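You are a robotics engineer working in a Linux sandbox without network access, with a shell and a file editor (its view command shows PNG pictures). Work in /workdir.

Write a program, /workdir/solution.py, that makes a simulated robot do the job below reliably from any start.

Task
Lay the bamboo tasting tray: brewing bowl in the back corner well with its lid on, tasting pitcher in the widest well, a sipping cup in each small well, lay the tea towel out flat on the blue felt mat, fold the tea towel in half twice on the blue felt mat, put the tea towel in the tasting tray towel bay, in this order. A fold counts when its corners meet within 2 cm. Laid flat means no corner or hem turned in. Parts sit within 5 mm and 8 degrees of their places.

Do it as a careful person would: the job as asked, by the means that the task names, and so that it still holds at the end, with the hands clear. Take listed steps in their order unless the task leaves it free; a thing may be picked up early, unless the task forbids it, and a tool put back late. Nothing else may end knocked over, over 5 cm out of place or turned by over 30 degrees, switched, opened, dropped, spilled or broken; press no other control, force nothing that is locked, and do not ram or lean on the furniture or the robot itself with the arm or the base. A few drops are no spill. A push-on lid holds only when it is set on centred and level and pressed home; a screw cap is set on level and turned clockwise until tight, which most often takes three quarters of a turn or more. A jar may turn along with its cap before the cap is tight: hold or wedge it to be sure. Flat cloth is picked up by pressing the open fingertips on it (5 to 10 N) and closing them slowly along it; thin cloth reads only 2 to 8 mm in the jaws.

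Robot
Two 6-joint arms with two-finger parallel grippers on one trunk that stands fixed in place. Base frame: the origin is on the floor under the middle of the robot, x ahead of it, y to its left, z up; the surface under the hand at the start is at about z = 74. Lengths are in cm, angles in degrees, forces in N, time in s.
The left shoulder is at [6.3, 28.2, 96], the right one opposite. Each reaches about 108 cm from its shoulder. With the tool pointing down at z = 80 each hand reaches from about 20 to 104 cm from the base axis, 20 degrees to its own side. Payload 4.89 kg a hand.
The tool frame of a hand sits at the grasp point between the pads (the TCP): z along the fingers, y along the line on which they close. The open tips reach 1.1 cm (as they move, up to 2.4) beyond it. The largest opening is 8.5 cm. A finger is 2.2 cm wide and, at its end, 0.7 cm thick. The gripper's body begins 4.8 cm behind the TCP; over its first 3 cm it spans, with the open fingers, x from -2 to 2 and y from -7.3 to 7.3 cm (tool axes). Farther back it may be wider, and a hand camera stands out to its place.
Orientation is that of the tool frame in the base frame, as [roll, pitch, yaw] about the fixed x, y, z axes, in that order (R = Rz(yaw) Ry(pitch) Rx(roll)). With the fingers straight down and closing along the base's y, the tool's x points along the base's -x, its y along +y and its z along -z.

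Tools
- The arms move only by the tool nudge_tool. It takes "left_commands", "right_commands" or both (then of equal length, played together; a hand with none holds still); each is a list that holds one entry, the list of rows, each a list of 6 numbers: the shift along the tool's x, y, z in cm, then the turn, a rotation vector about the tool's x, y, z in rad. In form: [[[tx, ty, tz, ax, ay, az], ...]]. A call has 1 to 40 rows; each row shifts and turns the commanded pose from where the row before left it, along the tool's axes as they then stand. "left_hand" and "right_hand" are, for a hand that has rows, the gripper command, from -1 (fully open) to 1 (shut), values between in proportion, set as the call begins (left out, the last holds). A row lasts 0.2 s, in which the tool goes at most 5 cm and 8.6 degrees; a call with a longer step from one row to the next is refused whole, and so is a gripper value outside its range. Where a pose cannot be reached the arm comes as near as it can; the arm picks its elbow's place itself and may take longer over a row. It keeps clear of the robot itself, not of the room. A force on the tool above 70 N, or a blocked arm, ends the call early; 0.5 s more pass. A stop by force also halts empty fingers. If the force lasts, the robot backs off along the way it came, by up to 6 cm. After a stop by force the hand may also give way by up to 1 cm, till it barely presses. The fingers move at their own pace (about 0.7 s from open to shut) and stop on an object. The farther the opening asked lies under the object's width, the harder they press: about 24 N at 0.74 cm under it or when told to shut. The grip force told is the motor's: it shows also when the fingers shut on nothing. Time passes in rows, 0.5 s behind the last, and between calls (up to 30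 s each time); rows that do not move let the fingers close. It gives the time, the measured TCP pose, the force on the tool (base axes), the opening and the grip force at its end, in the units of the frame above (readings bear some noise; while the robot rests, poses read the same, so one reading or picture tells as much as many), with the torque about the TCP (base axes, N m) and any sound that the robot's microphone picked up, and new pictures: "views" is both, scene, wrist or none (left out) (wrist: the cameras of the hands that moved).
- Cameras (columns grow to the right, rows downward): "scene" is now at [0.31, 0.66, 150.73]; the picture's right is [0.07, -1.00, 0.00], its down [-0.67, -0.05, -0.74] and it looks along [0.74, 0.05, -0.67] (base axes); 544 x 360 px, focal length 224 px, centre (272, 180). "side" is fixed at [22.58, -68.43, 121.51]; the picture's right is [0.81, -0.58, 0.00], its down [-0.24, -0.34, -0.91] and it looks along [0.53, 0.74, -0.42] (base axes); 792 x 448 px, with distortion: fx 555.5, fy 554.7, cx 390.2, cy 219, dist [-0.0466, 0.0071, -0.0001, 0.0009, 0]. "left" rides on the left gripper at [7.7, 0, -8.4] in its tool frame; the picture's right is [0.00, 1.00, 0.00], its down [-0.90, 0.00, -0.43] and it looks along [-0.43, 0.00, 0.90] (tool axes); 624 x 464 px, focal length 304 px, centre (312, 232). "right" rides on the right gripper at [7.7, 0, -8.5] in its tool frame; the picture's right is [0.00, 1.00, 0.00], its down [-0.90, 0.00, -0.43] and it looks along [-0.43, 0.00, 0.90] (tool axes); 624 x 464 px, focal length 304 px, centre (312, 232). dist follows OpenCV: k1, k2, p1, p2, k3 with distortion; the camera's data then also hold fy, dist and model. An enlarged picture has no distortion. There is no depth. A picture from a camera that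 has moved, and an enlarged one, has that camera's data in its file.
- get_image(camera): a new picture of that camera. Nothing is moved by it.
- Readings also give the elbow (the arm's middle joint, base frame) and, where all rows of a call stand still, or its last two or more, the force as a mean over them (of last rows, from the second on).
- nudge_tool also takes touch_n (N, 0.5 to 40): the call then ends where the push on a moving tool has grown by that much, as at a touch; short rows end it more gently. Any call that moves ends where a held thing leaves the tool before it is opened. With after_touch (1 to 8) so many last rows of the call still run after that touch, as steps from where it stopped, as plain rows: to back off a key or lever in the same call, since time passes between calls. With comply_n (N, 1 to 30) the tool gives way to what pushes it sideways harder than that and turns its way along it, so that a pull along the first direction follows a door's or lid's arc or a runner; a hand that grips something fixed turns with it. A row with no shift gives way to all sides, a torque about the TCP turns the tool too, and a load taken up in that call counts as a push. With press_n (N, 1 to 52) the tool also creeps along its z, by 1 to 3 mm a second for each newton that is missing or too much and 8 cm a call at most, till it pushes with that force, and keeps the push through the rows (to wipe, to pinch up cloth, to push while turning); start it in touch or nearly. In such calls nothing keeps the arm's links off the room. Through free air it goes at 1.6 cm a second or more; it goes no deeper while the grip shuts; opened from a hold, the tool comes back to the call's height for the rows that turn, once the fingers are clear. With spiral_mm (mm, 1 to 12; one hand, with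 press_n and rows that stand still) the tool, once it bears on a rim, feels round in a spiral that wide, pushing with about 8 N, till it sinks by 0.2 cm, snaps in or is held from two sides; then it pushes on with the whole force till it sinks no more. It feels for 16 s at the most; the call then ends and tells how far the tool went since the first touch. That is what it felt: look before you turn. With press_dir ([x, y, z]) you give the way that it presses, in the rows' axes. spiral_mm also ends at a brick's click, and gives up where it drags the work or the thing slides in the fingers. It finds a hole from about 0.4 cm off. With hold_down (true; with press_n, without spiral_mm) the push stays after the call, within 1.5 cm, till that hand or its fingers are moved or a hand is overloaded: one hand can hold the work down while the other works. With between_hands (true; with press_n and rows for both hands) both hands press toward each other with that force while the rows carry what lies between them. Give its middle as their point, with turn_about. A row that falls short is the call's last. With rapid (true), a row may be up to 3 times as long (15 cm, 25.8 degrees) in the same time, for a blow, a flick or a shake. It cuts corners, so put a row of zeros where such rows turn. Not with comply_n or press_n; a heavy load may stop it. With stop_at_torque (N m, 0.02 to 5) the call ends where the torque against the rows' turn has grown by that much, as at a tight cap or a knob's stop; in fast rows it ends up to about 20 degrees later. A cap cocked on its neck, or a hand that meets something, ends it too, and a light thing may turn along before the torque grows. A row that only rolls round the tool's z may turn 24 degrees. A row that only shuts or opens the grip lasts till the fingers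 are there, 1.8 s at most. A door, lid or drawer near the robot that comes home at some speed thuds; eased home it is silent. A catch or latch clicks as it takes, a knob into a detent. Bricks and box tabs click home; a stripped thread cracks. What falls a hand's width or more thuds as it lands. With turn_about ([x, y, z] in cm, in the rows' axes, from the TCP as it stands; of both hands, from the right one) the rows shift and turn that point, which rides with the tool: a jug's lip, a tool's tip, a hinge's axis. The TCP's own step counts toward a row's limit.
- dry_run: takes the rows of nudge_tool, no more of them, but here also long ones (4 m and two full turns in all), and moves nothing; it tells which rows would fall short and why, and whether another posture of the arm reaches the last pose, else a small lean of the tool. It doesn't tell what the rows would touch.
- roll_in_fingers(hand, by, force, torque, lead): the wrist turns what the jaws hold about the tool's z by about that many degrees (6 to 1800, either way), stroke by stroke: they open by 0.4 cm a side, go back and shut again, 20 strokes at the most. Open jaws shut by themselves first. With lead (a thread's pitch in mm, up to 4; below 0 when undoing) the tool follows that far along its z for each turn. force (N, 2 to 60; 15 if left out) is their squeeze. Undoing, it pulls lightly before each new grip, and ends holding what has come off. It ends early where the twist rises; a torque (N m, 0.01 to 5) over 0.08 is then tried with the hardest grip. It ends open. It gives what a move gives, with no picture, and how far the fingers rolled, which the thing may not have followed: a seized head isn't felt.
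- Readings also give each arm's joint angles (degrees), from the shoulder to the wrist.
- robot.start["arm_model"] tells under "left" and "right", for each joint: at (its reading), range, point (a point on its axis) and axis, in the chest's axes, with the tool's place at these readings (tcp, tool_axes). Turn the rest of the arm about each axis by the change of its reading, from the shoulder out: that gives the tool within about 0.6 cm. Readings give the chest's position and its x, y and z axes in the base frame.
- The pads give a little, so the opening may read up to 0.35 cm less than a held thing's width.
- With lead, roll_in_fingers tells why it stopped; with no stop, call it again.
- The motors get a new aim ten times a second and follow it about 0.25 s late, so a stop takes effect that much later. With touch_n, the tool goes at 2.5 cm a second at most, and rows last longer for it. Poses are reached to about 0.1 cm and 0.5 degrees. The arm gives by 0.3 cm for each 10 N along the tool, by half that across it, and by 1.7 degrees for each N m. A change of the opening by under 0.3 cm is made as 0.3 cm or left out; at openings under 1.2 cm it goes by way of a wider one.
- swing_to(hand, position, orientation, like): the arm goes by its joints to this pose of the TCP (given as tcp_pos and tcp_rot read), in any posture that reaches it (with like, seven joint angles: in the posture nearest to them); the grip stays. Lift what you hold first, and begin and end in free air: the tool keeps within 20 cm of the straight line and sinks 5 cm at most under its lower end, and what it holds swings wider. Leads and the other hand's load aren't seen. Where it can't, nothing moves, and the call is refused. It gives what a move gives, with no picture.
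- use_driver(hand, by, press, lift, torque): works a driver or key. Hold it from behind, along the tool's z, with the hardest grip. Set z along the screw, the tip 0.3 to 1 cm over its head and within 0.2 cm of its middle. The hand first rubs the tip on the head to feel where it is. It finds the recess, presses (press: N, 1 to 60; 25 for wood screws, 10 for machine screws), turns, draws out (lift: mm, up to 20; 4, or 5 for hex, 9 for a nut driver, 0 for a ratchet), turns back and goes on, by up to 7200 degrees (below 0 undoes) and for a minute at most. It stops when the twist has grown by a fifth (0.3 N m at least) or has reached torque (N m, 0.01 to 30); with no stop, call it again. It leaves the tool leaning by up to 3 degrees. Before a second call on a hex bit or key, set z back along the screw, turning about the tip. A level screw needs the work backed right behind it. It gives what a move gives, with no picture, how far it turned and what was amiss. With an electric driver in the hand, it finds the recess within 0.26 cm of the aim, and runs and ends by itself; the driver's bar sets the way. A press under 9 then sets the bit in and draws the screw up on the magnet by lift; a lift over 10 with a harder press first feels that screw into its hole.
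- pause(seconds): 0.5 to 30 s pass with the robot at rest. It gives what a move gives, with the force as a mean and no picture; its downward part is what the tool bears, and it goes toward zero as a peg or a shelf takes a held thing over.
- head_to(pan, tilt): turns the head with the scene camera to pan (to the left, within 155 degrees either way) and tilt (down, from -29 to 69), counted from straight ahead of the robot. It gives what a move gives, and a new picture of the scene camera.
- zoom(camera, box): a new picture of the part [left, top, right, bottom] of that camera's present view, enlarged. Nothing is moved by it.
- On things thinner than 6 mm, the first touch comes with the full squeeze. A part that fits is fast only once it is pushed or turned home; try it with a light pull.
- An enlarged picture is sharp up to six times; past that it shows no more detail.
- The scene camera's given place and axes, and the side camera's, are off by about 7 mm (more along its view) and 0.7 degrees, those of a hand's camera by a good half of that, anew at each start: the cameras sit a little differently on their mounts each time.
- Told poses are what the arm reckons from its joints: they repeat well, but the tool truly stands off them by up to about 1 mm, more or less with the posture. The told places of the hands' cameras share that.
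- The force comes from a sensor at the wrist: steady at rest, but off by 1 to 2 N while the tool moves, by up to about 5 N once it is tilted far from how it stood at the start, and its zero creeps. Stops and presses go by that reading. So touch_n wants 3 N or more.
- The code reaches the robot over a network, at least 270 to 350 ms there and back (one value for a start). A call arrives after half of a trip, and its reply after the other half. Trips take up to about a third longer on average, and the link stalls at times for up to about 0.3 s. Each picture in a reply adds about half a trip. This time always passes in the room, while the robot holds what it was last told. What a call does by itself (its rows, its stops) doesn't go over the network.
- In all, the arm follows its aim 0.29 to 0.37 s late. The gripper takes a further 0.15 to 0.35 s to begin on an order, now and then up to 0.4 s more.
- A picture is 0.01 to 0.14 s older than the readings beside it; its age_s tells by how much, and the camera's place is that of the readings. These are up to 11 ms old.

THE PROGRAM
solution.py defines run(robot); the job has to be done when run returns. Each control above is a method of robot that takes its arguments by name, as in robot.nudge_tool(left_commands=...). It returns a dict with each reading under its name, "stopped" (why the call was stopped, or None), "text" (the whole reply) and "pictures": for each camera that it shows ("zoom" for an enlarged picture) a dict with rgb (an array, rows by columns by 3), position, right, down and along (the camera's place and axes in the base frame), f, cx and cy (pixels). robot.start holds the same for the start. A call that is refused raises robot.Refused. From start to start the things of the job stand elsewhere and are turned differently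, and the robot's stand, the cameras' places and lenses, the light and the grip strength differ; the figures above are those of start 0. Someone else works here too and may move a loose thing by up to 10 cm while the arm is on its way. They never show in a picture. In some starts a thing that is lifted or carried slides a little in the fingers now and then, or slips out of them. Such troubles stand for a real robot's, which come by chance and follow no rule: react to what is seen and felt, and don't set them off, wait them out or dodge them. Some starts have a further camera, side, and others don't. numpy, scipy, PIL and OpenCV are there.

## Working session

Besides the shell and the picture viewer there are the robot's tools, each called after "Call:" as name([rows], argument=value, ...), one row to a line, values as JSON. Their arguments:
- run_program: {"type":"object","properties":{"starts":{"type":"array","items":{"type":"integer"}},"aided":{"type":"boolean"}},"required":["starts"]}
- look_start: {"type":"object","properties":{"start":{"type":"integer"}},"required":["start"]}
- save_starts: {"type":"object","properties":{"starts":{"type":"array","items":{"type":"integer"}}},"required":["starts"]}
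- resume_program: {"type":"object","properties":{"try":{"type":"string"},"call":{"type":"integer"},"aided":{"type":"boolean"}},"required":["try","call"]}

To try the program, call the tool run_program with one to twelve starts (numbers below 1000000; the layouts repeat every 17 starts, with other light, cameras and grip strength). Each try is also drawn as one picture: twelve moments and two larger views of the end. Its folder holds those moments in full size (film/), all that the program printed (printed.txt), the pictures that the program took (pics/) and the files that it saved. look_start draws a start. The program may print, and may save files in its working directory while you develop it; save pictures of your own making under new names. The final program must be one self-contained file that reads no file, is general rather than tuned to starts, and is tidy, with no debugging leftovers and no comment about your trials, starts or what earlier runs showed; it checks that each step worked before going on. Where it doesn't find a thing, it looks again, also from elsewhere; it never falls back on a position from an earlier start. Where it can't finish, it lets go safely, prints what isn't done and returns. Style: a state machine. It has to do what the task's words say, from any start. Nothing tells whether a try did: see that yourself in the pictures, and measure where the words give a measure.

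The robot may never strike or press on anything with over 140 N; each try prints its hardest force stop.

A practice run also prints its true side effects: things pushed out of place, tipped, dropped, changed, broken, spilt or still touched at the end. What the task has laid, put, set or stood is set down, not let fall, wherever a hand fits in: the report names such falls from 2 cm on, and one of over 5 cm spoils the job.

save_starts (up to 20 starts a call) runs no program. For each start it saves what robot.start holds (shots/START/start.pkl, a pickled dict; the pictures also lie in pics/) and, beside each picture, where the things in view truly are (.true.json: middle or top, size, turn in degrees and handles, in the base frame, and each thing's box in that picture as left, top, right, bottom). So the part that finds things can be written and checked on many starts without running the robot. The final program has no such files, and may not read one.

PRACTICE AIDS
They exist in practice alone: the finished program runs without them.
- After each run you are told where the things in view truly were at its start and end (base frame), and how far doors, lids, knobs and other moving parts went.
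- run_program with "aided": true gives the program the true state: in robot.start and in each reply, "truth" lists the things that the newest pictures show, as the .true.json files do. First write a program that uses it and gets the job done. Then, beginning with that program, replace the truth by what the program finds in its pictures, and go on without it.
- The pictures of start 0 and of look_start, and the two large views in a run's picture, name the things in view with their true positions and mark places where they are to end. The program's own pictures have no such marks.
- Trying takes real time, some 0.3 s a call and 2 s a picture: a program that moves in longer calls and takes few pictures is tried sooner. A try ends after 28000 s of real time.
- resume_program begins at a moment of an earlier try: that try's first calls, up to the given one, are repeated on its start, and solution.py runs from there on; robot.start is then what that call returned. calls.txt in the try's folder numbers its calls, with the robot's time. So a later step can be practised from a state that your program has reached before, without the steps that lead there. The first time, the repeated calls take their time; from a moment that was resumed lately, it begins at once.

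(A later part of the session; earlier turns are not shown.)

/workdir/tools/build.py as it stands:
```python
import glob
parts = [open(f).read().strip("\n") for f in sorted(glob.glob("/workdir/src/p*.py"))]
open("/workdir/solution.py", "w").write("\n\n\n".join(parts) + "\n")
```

Call:
run_program(starts=[135,139,145,137,141,138,144,140])

```text
start 135: the program ran to its end; ended at 558 s after 306 calls; force stops 0; side effects: none; picture: runs/050_start135/film.png
truly, at the start (base frame, cm): bamboo tasting tray middle [72.1, 30.2, 75.1], turned -92.0 degrees; brewing bowl middle [94.3, 45.8, 76.4], turned -1.0 degrees; tasting pitcher middle [90.1, 26.1, 76.4], turned -25.0 degrees; sipping cup middle [90.1, 14.0, 75.4], turned -12.0 degrees; sipping cup middle [102.8, 13.1, 75.4], turned 21.0 degrees; brewing bowl lid middle [95.5, 36.0, 75.3], turned 27.0 degrees; tea towel middle [77.4, -31.9, 75.4], its own corners [[80.0, -33.5, 74.1], [85.5, -37.3, 74.1], [72.6, -39.1, 74.1], [66.9, -22.2, 74.7]], 37% lying open; blue felt mat top [81.0, -5.5, 74.4], turned -90.0 degrees; tasting tray towel bay top [72.0, 23.4, 74.6], turned -92.0 degrees; bamboo size sign middle [74.0, -56.0, 80.9], turned -85.0 degrees; folded green t-shirt middle [74.3, -55.7, 77.1], turned -89.0 degrees
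truly, at the end (base frame, cm): bamboo tasting tray middle [72.1, 30.2, 75.1], turned -92.0 degrees; brewing bowl middle [77.5, 43.5, 77.7], turned -1.0 degrees; tasting pitcher middle [77.2, 36.8, 77.7], turned -2.0 degrees; sipping cup middle [67.5, 43.9, 76.7], turned -40.0 degrees; sipping cup middle [67.3, 37.1, 76.7], turned 95.0 degrees; brewing bowl lid middle [77.4, 43.5, 80.8], turned 27.0 degrees; tea towel middle [77.4, -31.9, 75.4], its own corners [[80.0, -33.5, 74.1], [85.5, -37.3, 74.1], [72.6, -39.1, 74.1], [66.9, -22.2, 74.7]], 37% lying open; blue felt mat top [81.0, -5.5, 74.4], turned -90.0 degrees; tasting tray towel bay top [71.9, 23.4, 74.6], turned -92.0 degrees; bamboo size sign middle [74.0, -56.0, 80.9], turned -85.0 degrees; folded green t-shirt middle [74.3, -55.7, 77.1], turned -89.0 degrees; folded green t-shirt middle [75.4, -56.4, 75.0], turned -91.0 degrees; lacquer tray middle [94.5, -55.0, 74.6], turned -90.0 degrees
Not done: lay the towel out flat on the mat; fold the towel in half; fold it in half again; put it in the bay

start 139: the program ran to its end; ended at 563 s after 306 calls; force stops 0; side effects: none; picture: runs/050_start139/film.png
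truly, at the start (base frame, cm): bamboo tasting tray middle [72.8, 36.4, 75.1], turned -96.0 degrees; brewing bowl middle [94.2, 49.5, 76.4], turned -22.0 degrees; tasting pitcher middle [92.6, 27.2, 76.4], turned -4.0 degrees; sipping cup middle [91.0, 15.9, 75.4], turned 3.0 degrees; sipping cup middle [103.6, 7.7, 75.4], turned -34.0 degrees; brewing bowl lid middle [95.3, 38.0, 75.3], turned -14.0 degrees; tea towel middle [77.4, -31.9, 75.4], its own corners [[80.0, -33.5, 74.1], [85.5, -37.3, 74.1], [72.6, -39.1, 74.1], [66.9, -22.2, 74.7]], 37% lying open; blue felt mat top [81.0, -5.5, 74.4], turned -90.0 degrees; tasting tray towel bay top [72.1, 29.6, 74.6], turned -96.0 degrees; bamboo size sign middle [74.0, -56.0, 80.9], turned -85.0 degrees
truly, at the end (base frame, cm): bamboo tasting tray middle [72.8, 36.4, 75.1], turned -96.0 degrees; brewing bowl middle [79.0, 49.5, 77.7], turned -22.0 degrees; tasting pitcher middle [78.4, 42.8, 77.7], turned -5.0 degrees; sipping cup middle [69.1, 50.3, 76.7], turned 3.0 degrees; sipping cup middle [68.4, 43.7, 76.7], turned 57.0 degrees; brewing bowl lid middle [78.9, 49.5, 80.8], turned -15.0 degrees; tea towel middle [77.4, -31.9, 75.4], its own corners [[80.0, -33.5, 74.1], [85.5, -37.3, 74.1], [72.6, -39.1, 74.1], [66.9, -22.2, 74.7]], 37% lying open; blue felt mat top [81.0, -5.5, 74.4], turned -90.0 degrees; tasting tray towel bay top [72.1, 29.6, 74.6], turned -96.0 degrees; bamboo size sign middle [74.0, -56.0, 80.9], turned -85.0 degrees; folded green t-shirt middle [74.3, -55.7, 77.1], turned -89.0 degrees; folded green t-shirt middle [75.4, -56.4, 75.0], turned -91.0 degrees; lacquer tray middle [94.5, -55.0, 74.6], turned -90.0 degrees
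Not done: lay the towel out flat on the mat; fold the towel in half; fold it in half again; put it in the bay

start 145: the program ran to its end; ended at 569 s after 306 calls; force stops 0; side effects: none; picture: runs/050_start145/film.png
truly, at the start (base frame, cm): bamboo tasting tray middle [74.6, 33.8, 75.1], turned -89.0 degrees; brewing bowl middle [97.5, 47.7, 76.4], turned -1.0 degrees; tasting pitcher middle [94.3, 27.3, 76.4], turned -4.0 degrees; sipping cup middle [91.3, 14.4, 75.4], turned -11.0 degrees; sipping cup middle [101.4, 19.7, 75.4], turned -2.0 degrees; brewing bowl lid middle [91.2, 39.7, 75.3], turned 1.0 degrees; tea towel middle [77.4, -31.9, 75.4], its own corners [[80.0, -33.5, 74.1], [85.5, -37.3, 74.1], [72.6, -39.1, 74.1], [66.9, -22.2, 74.7]], 37% lying open; blue felt mat top [81.0, -5.5, 74.4], turned -90.0 degrees; tasting tray towel bay top [74.7, 27.0, 74.6], turned -89.0 degrees
truly, at the end (base frame, cm): bamboo tasting tray middle [74.6, 33.8, 75.1], turned -89.0 degrees; brewing bowl middle [79.2, 47.6, 77.7], turned 14.0 degrees; tasting pitcher middle [79.4, 40.7, 77.7], turned 2.0 degrees; sipping cup middle [69.2, 47.3, 76.7], turned -25.0 degrees; sipping cup middle [69.3, 40.5, 76.7], turned 27.0 degrees; brewing bowl lid middle [79.2, 47.6, 80.8], turned -29.0 degrees; tea towel middle [77.4, -31.9, 75.4], its own corners [[80.0, -33.5, 74.1], [85.5, -37.3, 74.1], [72.6, -39.1, 74.1], [66.9, -22.2, 74.7]], 37% lying open; blue felt mat top [81.0, -5.5, 74.4], turned -90.0 degrees; tasting tray towel bay top [74.7, 27.0, 74.6], turned -89.0 degrees; bamboo size sign middle [74.0, -56.0, 80.9], turned -85.0 degrees; folded green t-shirt middle [74.3, -55.7, 77.1], turned -89.0 degrees; folded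 green t-shirt middle [75.4, -56.4, 75.0], turned -91.0 degrees; lacquer tray middle [94.5, -55.0, 74.6], turned -90.0 degrees
Not done: lay the towel out flat on the mat; fold the towel in half; fold it in half again; put it in the bay

start 137: the program ran to its end; ended at 606 s after 326 calls; force stops 0; side effects: none; picture: runs/050_start137/film.png
truly, at the start (base frame, cm): bamboo tasting tray middle [72.2, 36.6, 75.1], turned -86.0 degrees; brewing bowl middle [93.8, 48.5, 76.4], turned 17.0 degrees; tasting pitcher middle [94.2, 27.5, 76.4], turned -7.0 degrees; sipping cup middle [89.0, 16.7, 75.4], turned 9.0 degrees; sipping cup middle [104.8, 15.4, 75.4], turned -21.0 degrees; brewing bowl lid middle [96.0, 35.7, 75.3], turned 3.0 degrees; tea towel middle [77.4, -31.9, 75.4], its own corners [[80.0, -33.5, 74.1], [85.5, -37.3, 74.1], [72.6, -39.1, 74.1], [66.9, -22.2, 74.7]], 37% lying open; blue felt mat top [81.0, -5.5, 74.4], turned -90.0 degrees; tasting tray towel bay top [72.7, 29.8, 74.6], turned -86.0 degrees; bamboo size sign middle [74.0, -56.0, 80.9], turned -85.0 degrees; folded green t-shirt middle [74.3, -55.7, 77.1], turned -89.0 degrees; folded green t-shirt middle [75.4, -56.4, 75.0], turned -91.0 degrees
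truly, at the end (base frame, cm): bamboo tasting tray middle [72.2, 36.6, 75.1], turned -86.0 degrees; brewing bowl middle [76.2, 50.5, 77.7], turned 16.0 degrees; tasting pitcher middle [76.7, 43.8, 77.7], turned 4.0 degrees; sipping cup middle [66.3, 49.9, 76.7], turned -5.0 degrees; sipping cup middle [66.7, 43.0, 76.7], turned 70.0 degrees; brewing bowl lid middle [76.2, 50.5, 80.8], turned 17.0 degrees; tea towel middle [77.4, -31.9, 75.4], its own corners [[80.0, -33.5, 74.1], [85.5, -37.3, 74.1], [72.6, -39.1, 74.1], [66.9, -22.2, 74.7]], 37% lying open; blue felt mat top [81.0, -5.5, 74.4], turned -90.0 degrees; tasting tray towel bay top [72.7, 29.8, 74.6], turned -86.0 degrees; bamboo size sign middle [74.0, -56.0, 80.9], turned -85.0 degrees; folded green t-shirt middle [74.3, -55.7, 77.1], turned -89.0 degrees; folded green t-shirt middle [75.4, -56.4, 75.0], turned -91.0 degrees; lacquer tray middle [94.5, -55.0, 74.6], turned -90.0 degrees
Not done: lay the towel out flat on the mat; fold the towel in half; fold it in half again; put it in the bay

start 141: the program ran to its end; ended at 528 s after 293 calls; force stops 0; side effects: none; picture: runs/050_start141/film.png
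truly, at the start (base frame, cm): bamboo tasting tray middle [73.3, 36.4, 75.1], turned -94.0 degrees; brewing bowl middle [97.3, 47.7, 76.4], turned 16.0 degrees; tasting pitcher middle [94.0, 28.0, 76.4], turned 0.0 degrees; sipping cup middle [91.6, 17.1, 75.4], turned 4.0 degrees; sipping cup middle [100.4, 19.0, 75.4], turned 5.0 degrees; brewing bowl lid middle [97.5, 35.9, 75.3], turned 3.0 degrees; tea towel middle [77.4, -31.9, 75.4], its own corners [[80.0, -33.5, 74.1], [85.5, -37.3, 74.1], [72.6, -39.1, 74.1], [66.9, -22.2, 74.7]], 37% lying open; blue felt mat top [81.0, -5.5, 74.4], turned -90.0 degrees; tasting tray towel bay top [72.8, 29.6, 74.6], turned -94.0 degrees; bamboo size sign middle [74.0, -56.0, 80.9], turned -85.0 degrees; folded green t-shirt middle [74.3, -55.7, 77.1], turned -89.0 degrees; folded green t-shirt middle [75.4, -56.4, 75.0], turned -91.0 degrees
truly, at the end (base frame, cm): bamboo tasting tray middle [73.3, 36.4, 75.1], turned -94.0 degrees; brewing bowl middle [79.1, 49.6, 77.7], turned 0.0 degrees; tasting pitcher middle [78.6, 42.8, 77.7], turned -3.0 degrees; sipping cup middle [69.2, 50.3, 76.7], turned -12.0 degrees; sipping cup middle [68.7, 43.5, 76.7], turned 81.0 degrees; brewing bowl lid middle [79.0, 49.7, 80.8], turned 18.0 degrees; tea towel middle [77.4, -31.9, 75.4], its own corners [[80.0, -33.5, 74.1], [85.5, -37.3, 74.1], [72.6, -39.1, 74.1], [66.9, -22.2, 74.7]], 37% lying open; blue felt mat top [81.0, -5.5, 74.4], turned -90.0 degrees; tasting tray towel bay top [72.8, 29.6, 74.6], turned -94.0 degrees; bamboo size sign middle [74.0, -56.0, 80.9], turned -85.0 degrees; folded green t-shirt middle [74.3, -55.7, 77.1], turned -89.0 degrees; folded green t-shirt middle [75.4, -56.4, 75.0], turned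 -91.0 degrees; lacquer tray middle [94.5, -55.0, 74.6], turned -90.0 degrees
Not done: lay the towel out flat on the mat; fold the towel in half; fold it in half again; put it in the bay

start 138: the program ran to its end; ended at 550 s after 306 calls; force stops 0; side effects: none; picture: runs/050_start138/film.png
truly, at the start (base frame, cm): bamboo tasting tray middle [74.0, 32.7, 75.1], turned -86.0 degrees; brewing bowl middle [93.2, 45.3, 76.4], turned 11.0 degrees; tasting pitcher middle [94.6, 27.7, 76.4], turned -10.0 degrees; sipping cup middle [90.8, 19.5, 75.4], turned -14.0 degrees; sipping cup middle [101.0, 17.4, 75.4], turned 21.0 degrees; brewing bowl lid middle [96.8, 35.9, 75.3], turned 2.0 degrees; tea towel middle [77.4, -31.9, 75.4], its own corners [[80.0, -33.5, 74.1], [85.5, -37.3, 74.1], [72.6, -39.1, 74.1], [66.9, -22.2, 74.7]], 37% lying open; blue felt mat top [81.0, -5.5, 74.4], turned -90.0 degrees; tasting tray towel bay top [74.4, 25.9, 74.6], turned -86.0 degrees
truly, at the end (base frame, cm): bamboo tasting tray middle [74.0, 32.7, 75.1], turned -86.0 degrees; brewing bowl middle [78.0, 46.6, 77.7], turned 7.0 degrees; tasting pitcher middle [78.5, 39.9, 77.7], turned 4.0 degrees; sipping cup middle [68.0, 45.8, 76.7], turned -31.0 degrees; sipping cup middle [68.6, 39.1, 76.7], turned 67.0 degrees; brewing bowl lid middle [78.0, 46.6, 80.8], turned 17.0 degrees; tea towel middle [77.4, -31.9, 75.4], its own corners [[80.0, -33.5, 74.1], [85.5, -37.3, 74.1], [72.6, -39.1, 74.1], [66.9, -22.2, 74.7]], 37% lying open; blue felt mat top [81.0, -5.5, 74.4], turned -90.0 degrees; tasting tray towel bay top [74.4, 25.9, 74.6], turned -86.0 degrees; bamboo size sign middle [74.0, -56.0, 80.9], turned -85.0 degrees; folded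 green t-shirt middle [74.3, -55.7, 77.1], turned -89.0 degrees; folded green t-shirt middle [75.4, -56.4, 75.0], turned -91.0 degrees; lacquer tray middle [94.5, -55.0, 74.6], turned -90.0 degrees
Not done: lay the towel out flat on the mat; fold the towel in half; fold it in half again; put it in the bay

start 144: the program ran to its end; ended at 540 s after 293 calls; force stops 0; side effects: none; picture: runs/050_start144/film.png
truly, at the start (base frame, cm): bamboo tasting tray middle [74.0, 32.0, 75.1], turned -90.0 degrees; brewing bowl middle [96.0, 47.1, 76.4], turned -3.0 degrees; tasting pitcher middle [91.9, 27.1, 76.4], turned -2.0 degrees; sipping cup middle [91.3, 14.8, 75.4], turned -3.0 degrees; sipping cup middle [100.4, 12.9, 75.4], turned 26.0 degrees; brewing bowl lid middle [92.5, 35.7, 75.3], turned 27.0 degrees; tea towel middle [77.4, -31.9, 75.4], its own corners [[80.0, -33.5, 74.1], [85.5, -37.3, 74.1], [72.6, -39.1, 74.1], [66.9, -22.2, 74.7]], 37% lying open; blue felt mat top [81.0, -5.5, 74.4], turned -90.0 degrees; tasting tray towel bay top [74.0, 25.2, 74.6], turned -90.0 degrees
truly, at the end (base frame, cm): bamboo tasting tray middle [74.0, 32.0, 75.1], turned -90.0 degrees; brewing bowl middle [79.0, 45.5, 77.7], turned -4.0 degrees; tasting pitcher middle [79.1, 38.7, 77.7], turned 1.0 degrees; sipping cup middle [69.1, 45.6, 76.7], turned -2.0 degrees; sipping cup middle [69.0, 38.7, 76.7], turned 101.0 degrees; brewing bowl lid middle [78.9, 45.6, 80.8], turned 13.0 degrees; tea towel middle [77.4, -31.9, 75.4], its own corners [[80.0, -33.5, 74.1], [85.5, -37.3, 74.1], [72.6, -39.1, 74.1], [66.9, -22.2, 74.7]], 37% lying open; blue felt mat top [81.0, -5.5, 74.4], turned -90.0 degrees; tasting tray towel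 bay top [74.0, 25.2, 74.6], turned -90.0 degrees; bamboo size sign middle [74.0, -56.0, 80.9], turned -85.0 degrees; folded green t-shirt middle [74.3, -55.7, 77.1], turned -89.0 degrees; folded green t-shirt middle [75.4, -56.4, 75.0], turned -91.0 degrees; lacquer tray middle [94.5, -55.0, 74.6], turned -90.0 degrees
Not done: lay the towel out flat on the mat; fold the towel in half; fold it in half again; put it in the bay

start 140: the program ran to its end; ended at 517 s after 294 calls; force stops 0; side effects: none; picture: runs/050_start140/film.png
truly, at the start (base frame, cm): bamboo tasting tray middle [71.6, 35.5, 75.1], turned -88.0 degrees; brewing bowl middle [101.4, 36.8, 76.4], turned -3.0 degrees; tasting pitcher middle [87.8, 26.3, 76.4], turned 12.0 degrees; sipping cup middle [91.0, 16.3, 75.4], turned 5.0 degrees; sipping cup middle [96.4, 24.9, 75.4], turned -22.0 degrees; brewing bowl lid middle [91.4, 40.0, 75.3], turned 3.0 degrees; tea towel middle [77.4, -31.9, 75.4], its own corners [[80.0, -33.5, 74.1], [85.5, -37.3, 74.1], [72.6, -39.1, 74.1], [66.9, -22.2, 74.7]], 37% lying open; blue felt mat top [81.0, -5.5, 74.4], turned -90.0 degrees; tasting tray towel bay top [71.8, 28.7, 74.6], turned -88.0 degrees
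truly, at the end (base frame, cm): bamboo tasting tray middle [71.6, 35.5, 75.1], turned -88.0 degrees; brewing bowl middle [76.1, 49.3, 77.7], turned 41.0 degrees; tasting pitcher middle [76.4, 42.5, 77.7], turned 1.0 degrees; sipping cup middle [66.4, 42.1, 76.7], turned 6.0 degrees; sipping cup middle [66.1, 48.9, 76.7], turned -6.0 degrees; brewing bowl lid middle [76.0, 49.3, 80.8], turned 1.0 degrees; tea towel middle [77.4, -31.9, 75.4], its own corners [[80.0, -33.5, 74.1], [85.5, -37.3, 74.1], [72.6, -39.1, 74.1], [66.9, -22.2, 74.7]], 37% lying open; blue felt mat top [81.0, -5.5, 74.4], turned -90.0 degrees; tasting tray towel bay top [71.8, 28.7, 74.6], turned -88.0 degrees; bamboo size sign middle [74.0, -56.0, 80.9], turned -85.0 degrees; folded green t-shirt middle [74.3, -55.7, 77.1], turned -89.0 degrees; folded green t-shirt middle [75.4, -56.4, 75.0], turned -91.0 degrees; lacquer tray middle [94.5, -55.0, 74.6], turned -90.0 degrees
Not done: lay the towel out flat on the mat; fold the towel in half; fold it in half again; put it in the bay
```

```bash
cd /workdir && python tools/build.py && for d in runs/050_*; do echo "${d: -3}: $(cat $d/log.txt)"; done
```

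```text
135: bowl [-0.14  0.  ]; bowl [-0.   -0.09]; lid [-0.2  -0.05]; lid [-0.09 -0.04]; cher [-0.14 -0.05] sp 3; cher [-0.14 -0.04] sp 1;  cup [-0.09 -0.12];  cup [-0.02  0.06];  cup [-0.05 -0.1 ];  cup [-0.1 -0.1]
137: bowl [ 0.08 -0.01]; bowl [-0.05  0.04]; lid [-0.09  0.08]; lid [-0.05  0.07]; cher [-0.09  0.09] sp -1; cher [-0.07 -0.03] sp 0;  cup [-0.07 -0.02];  cup [-0.03  0.06];  cup [-0.07 -0.09];  cup [-0.08 -0.08]
138: bowl [-0.1   0.09]; bowl [0.   0.11]; lid [0.03 0.15]; lid [-0.02  0.09]; cher [-0.03  0.01] sp -2; cher [0.02 0.03] sp 0;  cup [-0.01 -0.08];  cup [-0.1  -0.01];  cup [-0.03 -0.08];  cup [ 0.02 -0.02]
139: bowl [0.03 0.16]; bowl [-0.15  0.12]; lid [-0.18  0.1 ]; lid [-0.23  0.18]; cher [-0.15  0.03] sp 5; cher [-0.14  0.03] sp -0;  cup [ 0.01 -0.  ];  cup [-0.11 -0.05];  cup [-0.08 -0.1 ];  cup [-0.17  0.01]
140: bowl [0.01 0.02]; bowl [-0.07  0.07]; lid [-0.07  0.04]; lid [-0.1   0.12]; cher [-0.03 -0.03] sp 0;  cup [-0.03  0.05];  cup [-0. -0.];  cup [-0.04  0.05];  cup [ 0.05 -0.06]
141: bowl [-0.19  0.1 ]; lid [-0.24  0.09]; lid [-0.32  0.17]; cher [-0.12 -0.02] sp 0; cher [-0.17  0.01] sp 1;  cup [-0.05  0.12];  cup [-0.12  0.02];  cup [-0.08  0.03];  cup [-0.14 -0.07]
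144: bowl [-0.08  0.07]; lid [-0.12  0.02]; lid [-0.15  0.16]; cher [-0.   -0.12] sp -1; cher [-0.05 -0.06] sp 0;  cup [-0.03 -0.02];  cup [-0.06  0.  ];  cup [0.06 0.04];  cup [-0.05 -0.14]
145: bowl [0.04 0.16]; bowl [-0.06  0.21]; lid [-0.07  0.31]; lid [-0.01  0.19]; cher [-0.01 -0.02] sp 3; cher [ 0.02 -0.07] sp 1;  cup [-0.12  0.06];  cup [-0.03  0.07];  cup [ 0.06 -0.02];  cup [-0.1  -0.03]
```

```bash
cd /workdir && python tools/build.py && awk 'length>120' solution.py | wc -l && python -c "import solution" && cp solution.py keep/sol051.py; grep -n "TrayJob\|log.txt" solution.py | wc -l
```

```text
0
0
```

Call:
run_program(starts=[146,147,148,149,150,151,152,153,154,155,156,157])

```text
start 146: the program ran to its end; ended at 631 s after 296 calls; force stops 0; side effects: none; picture: runs/051_start146/film.png
truly, at the start (base frame, cm): bamboo tasting tray middle [72.3, 32.0, 75.1], turned -94.0 degrees; brewing bowl middle [94.5, 45.7, 76.4], turned 5.0 degrees; tasting pitcher middle [90.5, 24.4, 76.4], turned -9.0 degrees; sipping cup middle [89.6, 16.9, 75.4], turned -2.0 degrees; sipping cup middle [99.0, 15.8, 75.4], turned 11.0 degrees; brewing bowl lid middle [96.7, 35.4, 75.3], turned -15.0 degrees; tea towel middle [77.4, -31.9, 75.4], its own corners [[80.0, -33.5, 74.1], [85.5, -37.3, 74.1], [72.6, -39.1, 74.1], [66.9, -22.2, 74.7]], 37% lying open; blue felt mat top [81.0, -5.5, 74.4], turned -90.0 degrees; tasting tray towel bay top [71.8, 25.2, 74.6], turned -94.0 degrees; bamboo size sign middle [74.0, -56.0, 80.9], turned -85.0 degrees; folded green t-shirt middle [74.3, -55.7, 77.1], turned -89.0 degrees; folded green t-shirt middle [75.4, -56.4, 75.0], turned -91.0 degrees
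truly, at the end (base frame, cm): bamboo tasting tray middle [72.3, 32.0, 75.1], turned -94.0 degrees; brewing bowl middle [78.3, 45.3, 77.7], turned 5.0 degrees; tasting pitcher middle [77.8, 38.4, 77.7], turned -4.0 degrees; sipping cup middle [68.3, 46.0, 76.7], turned -18.0 degrees; sipping cup middle [67.9, 39.3, 76.7], turned 101.0 degrees; brewing bowl lid middle [78.3, 45.3, 80.8], turned 0.0 degrees; tea towel middle [72.2, 25.5, 75.1], its own corners [[64.9, 19.3, 75.8], [65.3, 19.8, 75.4], [65.3, 19.6, 74.9], [65.6, 19.0, 76.1]], 25% lying open; blue felt mat top [81.0, -5.5, 74.4], turned -90.0 degrees; tasting tray towel bay top [71.7, 25.2, 74.6], turned -94.0 degrees; bamboo size sign middle [74.0, -56.0, 80.9], turned -85.0 degrees; folded green t-shirt middle [74.3, -55.7, 77.1], turned -89.0 degrees; folded green t-shirt middle [75.4, -56.4, 75.0], turned -91.0 degrees; lacquer tray middle [94.5, -55.0, 74.6], turned -90.0 degrees
Done.

start 147: the program ran to its end; ended at 615 s after 305 calls; force stops 0; side effects: none; picture: runs/051_start147/film.png
truly, at the start (base frame, cm): bamboo tasting tray middle [73.4, 36.6, 75.1], turned -89.0 degrees; brewing bowl middle [98.4, 43.9, 76.4], turned 2.0 degrees; tasting pitcher middle [94.1, 27.2, 76.4], turned -5.0 degrees; sipping cup middle [90.1, 15.4, 75.4], turned -16.0 degrees; sipping cup middle [102.1, 9.8, 75.4], turned -13.0 degrees; brewing bowl lid middle [90.5, 35.5, 75.3], turned 1.0 degrees; tea towel middle [77.4, -31.9, 75.4], its own corners [[80.0, -33.5, 74.1], [85.5, -37.3, 74.1], [72.6, -39.1, 74.1], [66.9, -22.2, 74.7]], 37% lying open; blue felt mat top [81.0, -5.5, 74.4], turned -90.0 degrees; tasting tray towel bay top [73.6, 29.8, 74.6], turned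 -89.0 degrees; bamboo size sign middle [74.0, -56.0, 80.9], turned -85.0 degrees
truly, at the end (base frame, cm): bamboo tasting tray middle [73.4, 36.6, 75.1], turned -89.0 degrees; brewing bowl middle [78.1, 50.4, 77.7], turned 17.0 degrees; tasting pitcher middle [78.2, 43.5, 77.7], turned -1.0 degrees; sipping cup middle [68.1, 50.0, 76.7], turned -16.0 degrees; sipping cup middle [68.3, 43.4, 76.7], turned 47.0 degrees; brewing bowl lid middle [78.1, 50.4, 80.8], turned -14.0 degrees; tea towel middle [73.6, 30.1, 75.0], its own corners [[67.2, 22.9, 75.0], [67.5, 23.0, 74.8], [67.6, 22.9, 74.7], [67.8, 22.9, 75.3]], 25% lying open; blue felt mat top [81.0, -5.5, 74.4], turned -90.0 degrees; tasting tray towel bay top [73.6, 29.8, 74.6], turned -89.0 degrees; bamboo size sign middle [74.0, -56.0, 80.9], turned -85.0 degrees; folded green t-shirt middle [74.3, -55.7, 77.1], turned -89.0 degrees; folded green t-shirt middle [75.4, -56.4, 75.0], turned -91.0 degrees; lacquer tray middle [94.5, -55.0, 74.6], turned -90.0 degrees
Done.

start 148: the program ran to its end; ended at 620 s after 309 calls; force stops 0; side effects: none; picture: runs/051_start148/film.png
truly, at the start (base frame, cm): bamboo tasting tray middle [74.0, 30.4, 75.1], turned -93.0 degrees; brewing bowl middle [97.6, 45.5, 76.4], turned 23.0 degrees; tasting pitcher middle [90.8, 27.0, 76.4], turned 7.0 degrees; sipping cup middle [90.7, 15.9, 75.4], turned 9.0 degrees; sipping cup middle [101.3, 6.0, 75.4], turned 34.0 degrees; brewing bowl lid middle [95.9, 34.7, 75.3], turned 1.0 degrees; tea towel middle [77.4, -31.9, 75.4], its own corners [[80.0, -33.5, 74.1], [85.5, -37.3, 74.1], [72.6, -39.1, 74.1], [66.9, -22.2, 74.7]], 37% lying open; blue felt mat top [81.0, -5.5, 74.4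], turned -90.0 degrees; tasting tray towel bay top [73.6, 23.7, 74.6], turned -93.0 degrees; bamboo size sign middle [74.0, -56.0, 80.9], turned -85.0 degrees
truly, at the end (base frame, cm): bamboo tasting tray middle [74.0, 30.4, 75.1], turned -93.0 degrees; brewing bowl middle [79.7, 43.8, 77.7], turned 38.0 degrees; tasting pitcher middle [79.3, 37.0, 77.7], turned -2.0 degrees; sipping cup middle [69.8, 44.2, 76.7], turned -18.0 degrees; sipping cup middle [69.3, 37.4, 76.7], turned 112.0 degrees; brewing bowl lid middle [79.7, 43.7, 80.8], turned 16.0 degrees; tea towel middle [73.5, 24.0, 75.0], its own corners [[66.6, 17.3, 74.9], [67.1, 17.2, 74.8], [67.3, 17.0, 74.7], [67.1, 17.4, 75.4]], 26% lying open; blue felt mat top [81.0, -5.5, 74.4], turned -90.0 degrees; tasting tray towel bay top [73.6, 23.7, 74.6], turned -93.0 degrees; bamboo size sign middle [74.0, -56.0, 80.9], turned -85.0 degrees; folded green t-shirt middle [74.3, -55.7, 77.1], turned -89.0 degrees; folded green t-shirt middle [75.4, -56.4, 75.0], turned -91.0 degrees; lacquer tray middle [94.5, -55.0, 74.6], turned -90.0 degrees
Done.

start 149: the program ran to its end; ended at 710 s after 367 calls; force stops 0; side effects: none; picture: runs/051_start149/film.png
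truly, at the start (base frame, cm): bamboo tasting tray middle [73.9, 32.3, 75.1], turned -85.0 degrees; brewing bowl middle [92.6, 45.8, 76.4], turned 20.0 degrees; tasting pitcher middle [90.8, 25.4, 76.4], turned 8.0 degrees; sipping cup middle [91.0, 14.0, 75.4], turned 32.0 degrees; sipping cup middle [99.7, 19.5, 75.4], turned -18.0 degrees; brewing bowl lid middle [94.6, 36.0, 75.3], turned -13.0 degrees; tea towel middle [77.4, -31.9, 75.4], its own corners [[80.0, -33.5, 74.1], [85.5, -37.3, 74.1], [72.6, -39.1, 74.1], [66.9, -22.2, 74.7]], 37% lying open; blue felt mat top [81.0, -5.5, 74.4], turned -90.0 degrees; tasting tray towel bay top [74.4, 25.5, 74.6], turned -85.0 degrees; bamboo size sign middle [74.0, -56.0, 80.9], turned -85.0 degrees; folded green t-shirt middle [74.3, -55.7, 77.1], turned -89.0 degrees; folded green t-shirt middle [75.4, -56.4, 75.0], turned -91.0 degrees
truly, at the end (base frame, cm): bamboo tasting tray middle [73.9, 32.3, 75.1], turned -85.0 degrees; brewing bowl middle [77.6, 46.2, 77.7], turned 34.0 degrees; tasting pitcher middle [78.1, 39.6, 77.7], turned 6.0 degrees; sipping cup middle [67.7, 45.4, 76.7], turned 31.0 degrees; sipping cup middle [68.2, 38.8, 76.7], turned 27.0 degrees; brewing bowl lid middle [77.5, 46.3, 80.8], turned -14.0 degrees; tea towel middle [74.4, 25.5, 75.2], its own corners [[67.4, 19.1, 74.8], [68.5, 19.2, 74.7], [68.1, 19.5, 74.7], [67.6, 18.9, 74.9]], 25% lying open; blue felt mat top [81.0, -5.5, 74.4], turned -90.0 degrees; tasting tray towel bay top [74.4, 25.5, 74.6], turned -85.0 degrees; bamboo size sign middle [74.0, -56.0, 80.9], turned -85.0 degrees; folded green t-shirt middle [74.3, -55.7, 77.1], turned -89.0 degrees; folded green t-shirt middle [75.4, -56.4, 75.0], turned -91.0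 degrees; lacquer tray middle [94.5, -55.0, 74.6], turned -90.0 degrees
stow_square: the fingers did not catch all layers
Done.

start 150: the program ran to its end; ended at 681 s after 338 calls; force stops 0; side effects: none; picture: runs/051_start150/film.png
truly, at the start (base frame, cm): bamboo tasting tray middle [72.4, 36.4, 75.1], turned -92.0 degrees; brewing bowl middle [93.6, 48.6, 76.4], turned 34.0 degrees; tasting pitcher middle [94.4, 27.0, 76.4], turned 0.0 degrees; sipping cup middle [88.9, 19.9, 75.4], turned -2.0 degrees; sipping cup middle [101.8, 10.7, 75.4], turned 26.0 degrees; brewing bowl lid middle [96.1, 37.6, 75.3], turned 14.0 degrees; tea towel middle [77.4, -31.9, 75.4], its own corners [[80.0, -33.5, 74.1], [85.5, -37.3, 74.1], [72.6, -39.1, 74.1], [66.9, -22.2, 74.7]], 37% lying open; blue felt mat top [81.0, -5.5, 74.4], turned -90.0 degrees; tasting tray towel bay top [72.1, 29.6, 74.6], turned -92.0 degrees; bamboo size sign middle [74.0, -56.0, 80.9], turned -85.0 degrees
truly, at the end (base frame, cm): bamboo tasting tray middle [72.3, 36.4, 75.1], turned -92.0 degrees; brewing bowl middle [77.8, 49.8, 77.7], turned 33.0 degrees; tasting pitcher middle [77.6, 43.2, 77.7], turned -3.0 degrees; sipping cup middle [67.8, 50.2, 76.7], turned 13.0 degrees; sipping cup middle [67.7, 43.6, 76.7], turned 102.0 degrees; brewing bowl lid middle [77.7, 49.8, 80.8], turned 29.0 degrees; tea towel middle [72.2, 29.7, 75.0], its own corners [[65.2, 23.2, 75.0], [65.5, 23.4, 74.9], [65.3, 23.3, 74.7], [65.9, 23.2, 75.4]], 25% lying open; blue felt mat top [81.0, -5.5, 74.4], turned -90.0 degrees; tasting tray towel bay top [72.1, 29.6, 74.6], turned -92.0 degrees; bamboo size sign middle [74.0, -56.0, 80.9], turned -85.0 degrees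; folded green t-shirt middle [74.3, -55.7, 77.1], turned -89.0 degrees; folded green t-shirt middle [75.4, -56.4, 75.0], turned -91.0 degrees; lacquer tray middle [94.5, -55.0, 74.6], turned -90.0 degrees
The tasting pitcher has slid in the fingers.
Done.

start 151: the program ran to its end; ended at 673 s after 320 calls; force stops 0; side effects: none; picture: runs/051_start151/film.png
truly, at the start (base frame, cm): bamboo tasting tray middle [74.5, 31.7, 75.1], turned -92.0 degrees; brewing bowl middle [91.9, 49.5, 76.4], turned 23.0 degrees; tasting pitcher middle [90.9, 27.7, 76.4], turned -5.0 degrees; sipping cup middle [90.9, 19.9, 75.4], turned -17.0 degrees; sipping cup middle [102.3, 14.4, 75.4], turned -4.0 degrees; brewing bowl lid middle [91.9, 38.4, 75.3], turned 27.0 degrees; tea towel middle [77.4, -31.9, 75.4], its own corners [[80.0, -33.5, 74.1], [85.5, -37.3, 74.1], [72.6, -39.1, 74.1], [66.9, -22.2, 74.7]], 37% lying open; blue felt mat top [81.0, -5.5, 74.4], turned -90.0 degrees; tasting tray towel bay top [74.3, 24.9, 74.6], turned -92.0 degrees; bamboo size sign middle [74.0, -56.0, 80.9], turned -85.0 degrees; folded green t-shirt middle [74.3, -55.7, 77.1], turned -89.0 degrees; folded green t-shirt middle [75.4, -56.4, 75.0], turned -91.0 degrees
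truly, at the end (base frame, cm): bamboo tasting tray middle [74.5, 31.7, 75.1], turned -92.0 degrees; brewing bowl middle [79.9, 45.1, 77.7], turned 23.0 degrees; tasting pitcher middle [79.6, 38.5, 77.7], turned 0.0 degrees; sipping cup middle [69.8, 45.4, 76.7], turned -31.0 degrees; sipping cup middle [69.6, 38.9, 76.7], turned 104.0 degrees; brewing bowl lid middle [79.9, 45.3, 80.8], turned 44.0 degrees; tea towel middle [74.0, 25.2, 75.0], its own corners [[66.9, 18.7, 75.0], [67.5, 18.9, 74.9], [67.4, 18.7, 74.7], [67.4, 18.8, 75.4]], 25% lying open; blue felt mat top [81.0, -5.5, 74.4], turned -90.0 degrees; tasting tray towel bay top [74.2, 24.9, 74.6], turned -92.0 degrees; bamboo size sign middle [74.0, -56.0, 80.9], turned -85.0 degrees; folded green t-shirt middle [74.3, -55.7, 77.1], turned -89.0 degrees; folded green t-shirt middle [75.4, -56.4, 75.0], turned -91.0 degrees; lacquer tray middle [94.5, -55.0, 74.6], turned -90.0 degrees
Done.

start 152: the program ran to its end; ended at 609 s after 298 calls; force stops 0; side effects: none; picture: runs/051_start152/film.png
truly, at the start (base frame, cm): bamboo tasting tray middle [72.1, 30.2, 75.1], turned -92.0 degrees; brewing bowl middle [94.3, 45.8, 76.4], turned -1.0 degrees; tasting pitcher middle [90.1, 26.1, 76.4], turned -25.0 degrees; sipping cup middle [90.1, 14.0, 75.4], turned -12.0 degrees; sipping cup middle [102.8, 13.1, 75.4], turned 21.0 degrees; brewing bowl lid middle [95.5, 36.0, 75.3], turned 27.0 degrees; tea towel middle [77.4, -31.9, 75.4], its own corners [[80.0, -33.5, 74.1], [85.5, -37.3, 74.1], [72.6, -39.1, 74.1], [66.9, -22.2, 74.7]], 37% lying open; blue felt mat top [81.0, -5.5, 74.4], turned -90.0 degrees; tasting tray towel bay top [72.0, 23.4, 74.6], turned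 -92.0 degrees
truly, at the end (base frame, cm): bamboo tasting tray middle [72.1, 30.2, 75.1], turned -92.0 degrees; brewing bowl middle [77.5, 43.6, 77.7], turned -1.0 degrees; tasting pitcher middle [77.3, 36.9, 77.7], turned -1.0 degrees; sipping cup middle [67.5, 43.9, 76.7], turned -42.0 degrees; sipping cup middle [67.4, 37.2, 76.7], turned 81.0 degrees; brewing bowl lid middle [77.4, 43.6, 80.8], turned 27.0 degrees; tea towel middle [72.2, 23.8, 75.0], its own corners [[65.2, 17.0, 75.0], [65.8, 17.2, 74.9], [65.7, 17.0, 74.7], [66.1, 17.0, 75.5]], 25% lying open; blue felt mat top [81.0, -5.5, 74.4], turned -90.0 degrees; tasting tray towel bay top [72.0, 23.4, 74.6], turned -92.0 degrees; bamboo size sign middle [74.0, -56.0, 80.9], turned -85.0 degrees; folded green t-shirt middle [74.3, -55.7, 77.1], turned -89.0 degrees; folded green t-shirt middle [75.4, -56.4, 75.0], turned -91.0 degrees; lacquer tray middle [94.5, -55.0, 74.6], turned -90.0 degrees
Done.

start 153: the program ran to its end; ended at 612 s after 296 calls; force stops 0; side effects: none; picture: runs/051_start153/film.png
truly, at the start (base frame, cm): bamboo tasting tray middle [73.7, 30.3, 75.1], turned -91.0 degrees; brewing bowl middle [91.9, 48.8, 76.4], turned -7.0 degrees; tasting pitcher middle [90.9, 25.2, 76.4], turned -3.0 degrees; sipping cup middle [91.5, 16.2, 75.4], turned 2.0 degrees; sipping cup middle [104.1, 18.1, 75.4], turned -13.0 degrees; brewing bowl lid middle [96.8, 34.3, 75.3], turned 4.0 degrees; tea towel middle [77.4, -31.9, 75.4], its own corners [[80.0, -33.5, 74.1], [85.5, -37.3, 74.1], [72.6, -39.1, 74.1], [66.9, -22.2, 74.7]], 37% lying open; blue felt mat top [81.0, -5.5, 74.4], turned -90.0 degrees; tasting tray towel bay top [73.6, 23.5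, 74.6], turned -91.0 degrees
truly, at the end (base frame, cm): bamboo tasting tray middle [73.7, 30.3, 75.1], turned -91.0 degrees; brewing bowl middle [78.9, 43.8, 77.7], turned -7.0 degrees; tasting pitcher middle [78.8, 37.0, 77.7], turned -1.0 degrees; sipping cup middle [69.0, 43.8, 76.7], turned 0.0 degrees; sipping cup middle [68.8, 37.1, 76.7], turned 64.0 degrees; brewing bowl lid middle [79.0, 43.9, 80.8], turned 18.0 degrees; tea towel middle [74.0, 24.2, 75.1], its own corners [[67.6, 17.1, 74.9], [68.4, 17.2, 74.9], [68.1, 16.9, 74.7], [68.2, 17.0, 75.3]], 25% lying open; blue felt mat top [81.0, -5.5, 74.4], turned -90.0 degrees; tasting tray towel bay top [73.6, 23.5, 74.6], turned -91.0 degrees; bamboo size sign middle [74.0, -56.0, 80.9], turned -85.0 degrees; folded green t-shirt middle [74.3, -55.7, 77.1], turned -89.0 degrees; folded green t-shirt middle [75.4, -56.4, 75.0], turned -91.0 degrees; lacquer tray middle [94.5, -55.0, 74.6], turned -90.0 degrees
Done.

start 154: the program ran to its end; ended at 680 s after 325 calls; force stops 0; side effects: none; picture: runs/051_start154/film.png
truly, at the start (base frame, cm): bamboo tasting tray middle [72.2, 36.6, 75.1], turned -86.0 degrees; brewing bowl middle [93.8, 48.5, 76.4], turned 17.0 degrees; tasting pitcher middle [94.2, 27.5, 76.4], turned -7.0 degrees; sipping cup middle [89.0, 16.7, 75.4], turned 9.0 degrees; sipping cup middle [104.8, 15.4, 75.4], turned -21.0 degrees; brewing bowl lid middle [96.0, 35.7, 75.3], turned 3.0 degrees; tea towel middle [77.4, -31.9, 75.4], its own corners [[80.0, -33.5, 74.1], [85.5, -37.3, 74.1], [72.6, -39.1, 74.1], [66.9, -22.2, 74.7]], 37% lying open; blue felt mat top [81.0, -5.5, 74.4], turned -90.0 degrees; tasting tray towel bay top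 [72.7, 29.8, 74.6], turned -86.0 degrees; bamboo size sign middle [74.0, -56.0, 80.9], turned -85.0 degrees; folded green t-shirt middle [74.3, -55.7, 77.1], turned -89.0 degrees
truly, at the end (base frame, cm): bamboo tasting tray middle [72.2, 36.6, 75.1], turned -86.0 degrees; brewing bowl middle [76.3, 50.6, 77.7], turned 16.0 degrees; tasting pitcher middle [76.7, 43.8, 77.7], turned 5.0 degrees; sipping cup middle [66.2, 49.7, 76.7], turned 10.0 degrees; sipping cup middle [66.8, 43.3, 76.7], turned 70.0 degrees; brewing bowl lid middle [76.3, 50.6, 80.8], turned 17.0 degrees; tea towel middle [72.7, 30.0, 75.1], its own corners [[66.6, 22.9, 75.4], [66.9, 22.9, 75.3], [66.8, 22.7, 74.9], [67.3, 22.9, 75.9]], 25% lying open; blue felt mat top [81.0, -5.5, 74.4], turned -90.0 degrees; tasting tray towel bay top [72.7, 29.8, 74.6], turned -86.0 degrees; bamboo size sign middle [74.0, -56.0, 80.9], turned -85.0 degrees; folded green t-shirt middle [74.3, -55.7, 77.1], turned -89.0 degrees; folded green t-shirt middle [75.4, -56.4, 75.0], turned -91.0 degrees; lacquer tray middle [94.5, -55.0, 74.6], turned -90.0 degrees
Done.

start 155: the program ran to its end; ended at 685 s after 335 calls; force stops 0; side effects: none; picture: runs/051_start155/film.png
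truly, at the start (base frame, cm): bamboo tasting tray middle [74.0, 32.7, 75.1], turned -86.0 degrees; brewing bowl middle [93.2, 45.3, 76.4], turned 11.0 degrees; tasting pitcher middle [94.6, 27.7, 76.4], turned -10.0 degrees; sipping cup middle [90.8, 19.5, 75.4], turned -14.0 degrees; sipping cup middle [101.0, 17.4, 75.4], turned 21.0 degrees; brewing bowl lid middle [96.8, 35.9, 75.3], turned 2.0 degrees; tea towel middle [77.4, -31.9, 75.4], its own corners [[80.0, -33.5, 74.1], [85.5, -37.3, 74.1], [72.6, -39.1, 74.1], [66.9, -22.2, 74.7]], 37% lying open; blue felt mat top [81.0, -5.5, 74.4], turned -90.0 degrees; tasting tray towel bay top [74.4, 25.9, 74.6], turned -86.0 degrees; bamboo size sign middle [74.0, -56.0, 80.9], turned -85.0 degrees; folded green t-shirt middle [74.3, -55.7, 77.1], turned -89.0 degrees; folded green t-shirt middle [75.4, -56.4, 75.0], turned -91.0 degrees; lacquer tray middle [94.5, -55.0, 74.6], turned -90.0 degrees
truly, at the end (base frame, cm): bamboo tasting tray middle [74.0, 32.7, 75.1], turned -86.0 degrees; brewing bowl middle [77.9, 46.7, 77.7], turned 12.0 degrees; tasting pitcher middle [78.3, 39.9, 77.7], turned 4.0 degrees; sipping cup middle [68.0, 46.0, 76.7], turned -14.0 degrees; sipping cup middle [68.5, 39.3, 76.7], turned 67.0 degrees; brewing bowl lid middle [77.8, 46.7, 80.8], turned 16.0 degrees; tea towel middle [74.1, 26.3, 75.0], its own corners [[68.1, 18.7, 75.0], [68.5, 18.9, 74.9], [68.5, 18.9, 74.7], [68.9, 18.7, 75.2]], 25% lying open; blue felt mat top [81.0, -5.5, 74.4], turned -90.0 degrees; tasting tray towel bay top [74.4, 25.9, 74.6], turned -86.0 degrees; bamboo size sign middle [74.0, -56.0, 80.9], turned -85.0 degrees; folded green t-shirt middle [74.3, -55.7, 77.1], turned -89.0 degrees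; folded green t-shirt middle [75.4, -56.4, 75.0], turned -91.0 degrees; lacquer tray middle [94.5, -55.0, 74.6], turned -90.0 degrees
Done.

start 156: the program ran to its end; ended at 591 s after 295 calls; force stops 0; side effects: none; picture: runs/051_start156/film.png
truly, at the start (base frame, cm): bamboo tasting tray middle [72.8, 36.4, 75.1], turned -96.0 degrees; brewing bowl middle [94.2, 49.5, 76.4], turned -22.0 degrees; tasting pitcher middle [92.6, 27.2, 76.4], turned -4.0 degrees; sipping cup middle [91.0, 15.9, 75.4], turned 3.0 degrees; sipping cup middle [103.6, 7.7, 75.4], turned -34.0 degrees; brewing bowl lid middle [95.3, 38.0, 75.3], turned -14.0 degrees; tea towel middle [77.4, -31.9, 75.4], its own corners [[80.0, -33.5, 74.1], [85.5, -37.3, 74.1], [72.6, -39.1, 74.1], [66.9, -22.2, 74.7]], 37% lying open; blue felt mat top [81.0, -5.5, 74.4], turned -90.0 degrees; tasting tray towel bay top [72.1, 29.6, 74.6], turned -96.0 degrees; bamboo size sign middle [74.0, -56.0, 80.9], turned -85.0 degrees; folded green t-shirt middle [74.3, -55.7, 77.1], turned -89.0 degrees; folded green t-shirt middle [75.4, -56.4, 75.0], turned -91.0 degrees
truly, at the end (base frame, cm): bamboo tasting tray middle [72.8, 36.4, 75.1], turned -96.0 degrees; brewing bowl middle [79.0, 49.5, 77.7], turned -22.0 degrees; tasting pitcher middle [78.3, 42.7, 77.7], turned -5.0 degrees; sipping cup middle [69.0, 50.3, 76.7], turned 2.0 degrees; sipping cup middle [68.6, 43.9, 76.7], turned 56.0 degrees; brewing bowl lid middle [79.0, 49.5, 80.8], turned -15.0 degrees; tea towel middle [71.9, 30.0, 75.0], its own corners [[64.6, 23.7, 75.0], [64.6, 23.7, 74.8], [64.7, 23.4, 74.7], [65.5, 23.7, 75.3]], 26% lying open; blue felt mat top [81.0, -5.5, 74.4],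 turned -90.0 degrees; tasting tray towel bay top [72.1, 29.6, 74.6], turned -96.0 degrees; bamboo size sign middle [74.0, -56.0, 80.9], turned -85.0 degrees; folded green t-shirt middle [74.3, -55.7, 77.1], turned -89.0 degrees; folded green t-shirt middle [75.4, -56.4, 75.0], turned -91.0 degrees; lacquer tray middle [94.5, -55.0, 74.6], turned -90.0 degrees
Done.

start 157: the program ran to its end; ended at 734 s after 373 calls; force stops 0; side effects: none; picture: runs/051_start157/film.png
truly, at the start (base frame, cm): bamboo tasting tray middle [71.6, 35.5, 75.1], turned -88.0 degrees; brewing bowl middle [101.4, 36.8, 76.4], turned -3.0 degrees; tasting pitcher middle [87.8, 26.3, 76.4], turned 12.0 degrees; sipping cup middle [91.0, 16.3, 75.4], turned 5.0 degrees; sipping cup middle [96.4, 24.9, 75.4], turned -22.0 degrees; brewing bowl lid middle [91.4, 40.0, 75.3], turned 3.0 degrees; tea towel middle [77.4, -31.9, 75.4], its own corners [[80.0, -33.5, 74.1], [85.5, -37.3, 74.1], [72.6, -39.1, 74.1], [66.9, -22.2, 74.7]], 37% lying open; blue felt mat top [81.0, -5.5, 74.4], turned -90.0 degrees; tasting tray towel bay top [71.8, 28.7, 74.6], turned -88.0 degrees; bamboo size sign middle [74.0, -56.0, 80.9], turned -85.0 degrees; folded green t-shirt middle [74.3, -55.7, 77.1], turned -89.0 degrees
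truly, at the end (base frame, cm): bamboo tasting tray middle [71.5, 35.5, 75.1], turned -88.0 degrees; brewing bowl middle [76.0, 49.3, 77.7], turned 37.0 degrees; tasting pitcher middle [76.3, 42.4, 77.7], turned 2.0 degrees; sipping cup middle [66.4, 42.2, 76.7], turned 5.0 degrees; sipping cup middle [66.1, 48.8, 76.7], turned -4.0 degrees; brewing bowl lid middle [76.0, 49.3, 80.8], turned 2.0 degrees; tea towel middle [71.8, 28.6, 75.1], its own corners [[65.3, 22.1, 75.1], [65.5, 21.6, 74.8], [65.4, 21.6, 74.7], [66.2, 21.7, 75.1]], 25% lying open; blue felt mat top [81.0, -5.5, 74.4], turned -90.0 degrees; tasting tray towel bay top [71.7, 28.7, 74.6], turned -88.0 degrees; bamboo size sign middle [74.0, -56.0, 80.9], turned -85.0 degrees; folded green t-shirt middle [74.3, -55.7, 77.1], turned -89.0 degrees; folded green t-shirt middle [75.4, -56.4, 75.0], turned -91.0 degrees; lacquer tray middle [94.5, -55.0, 74.6], turned -90.0 degrees
The brewing bowl has slid in the fingers.
Done.
```

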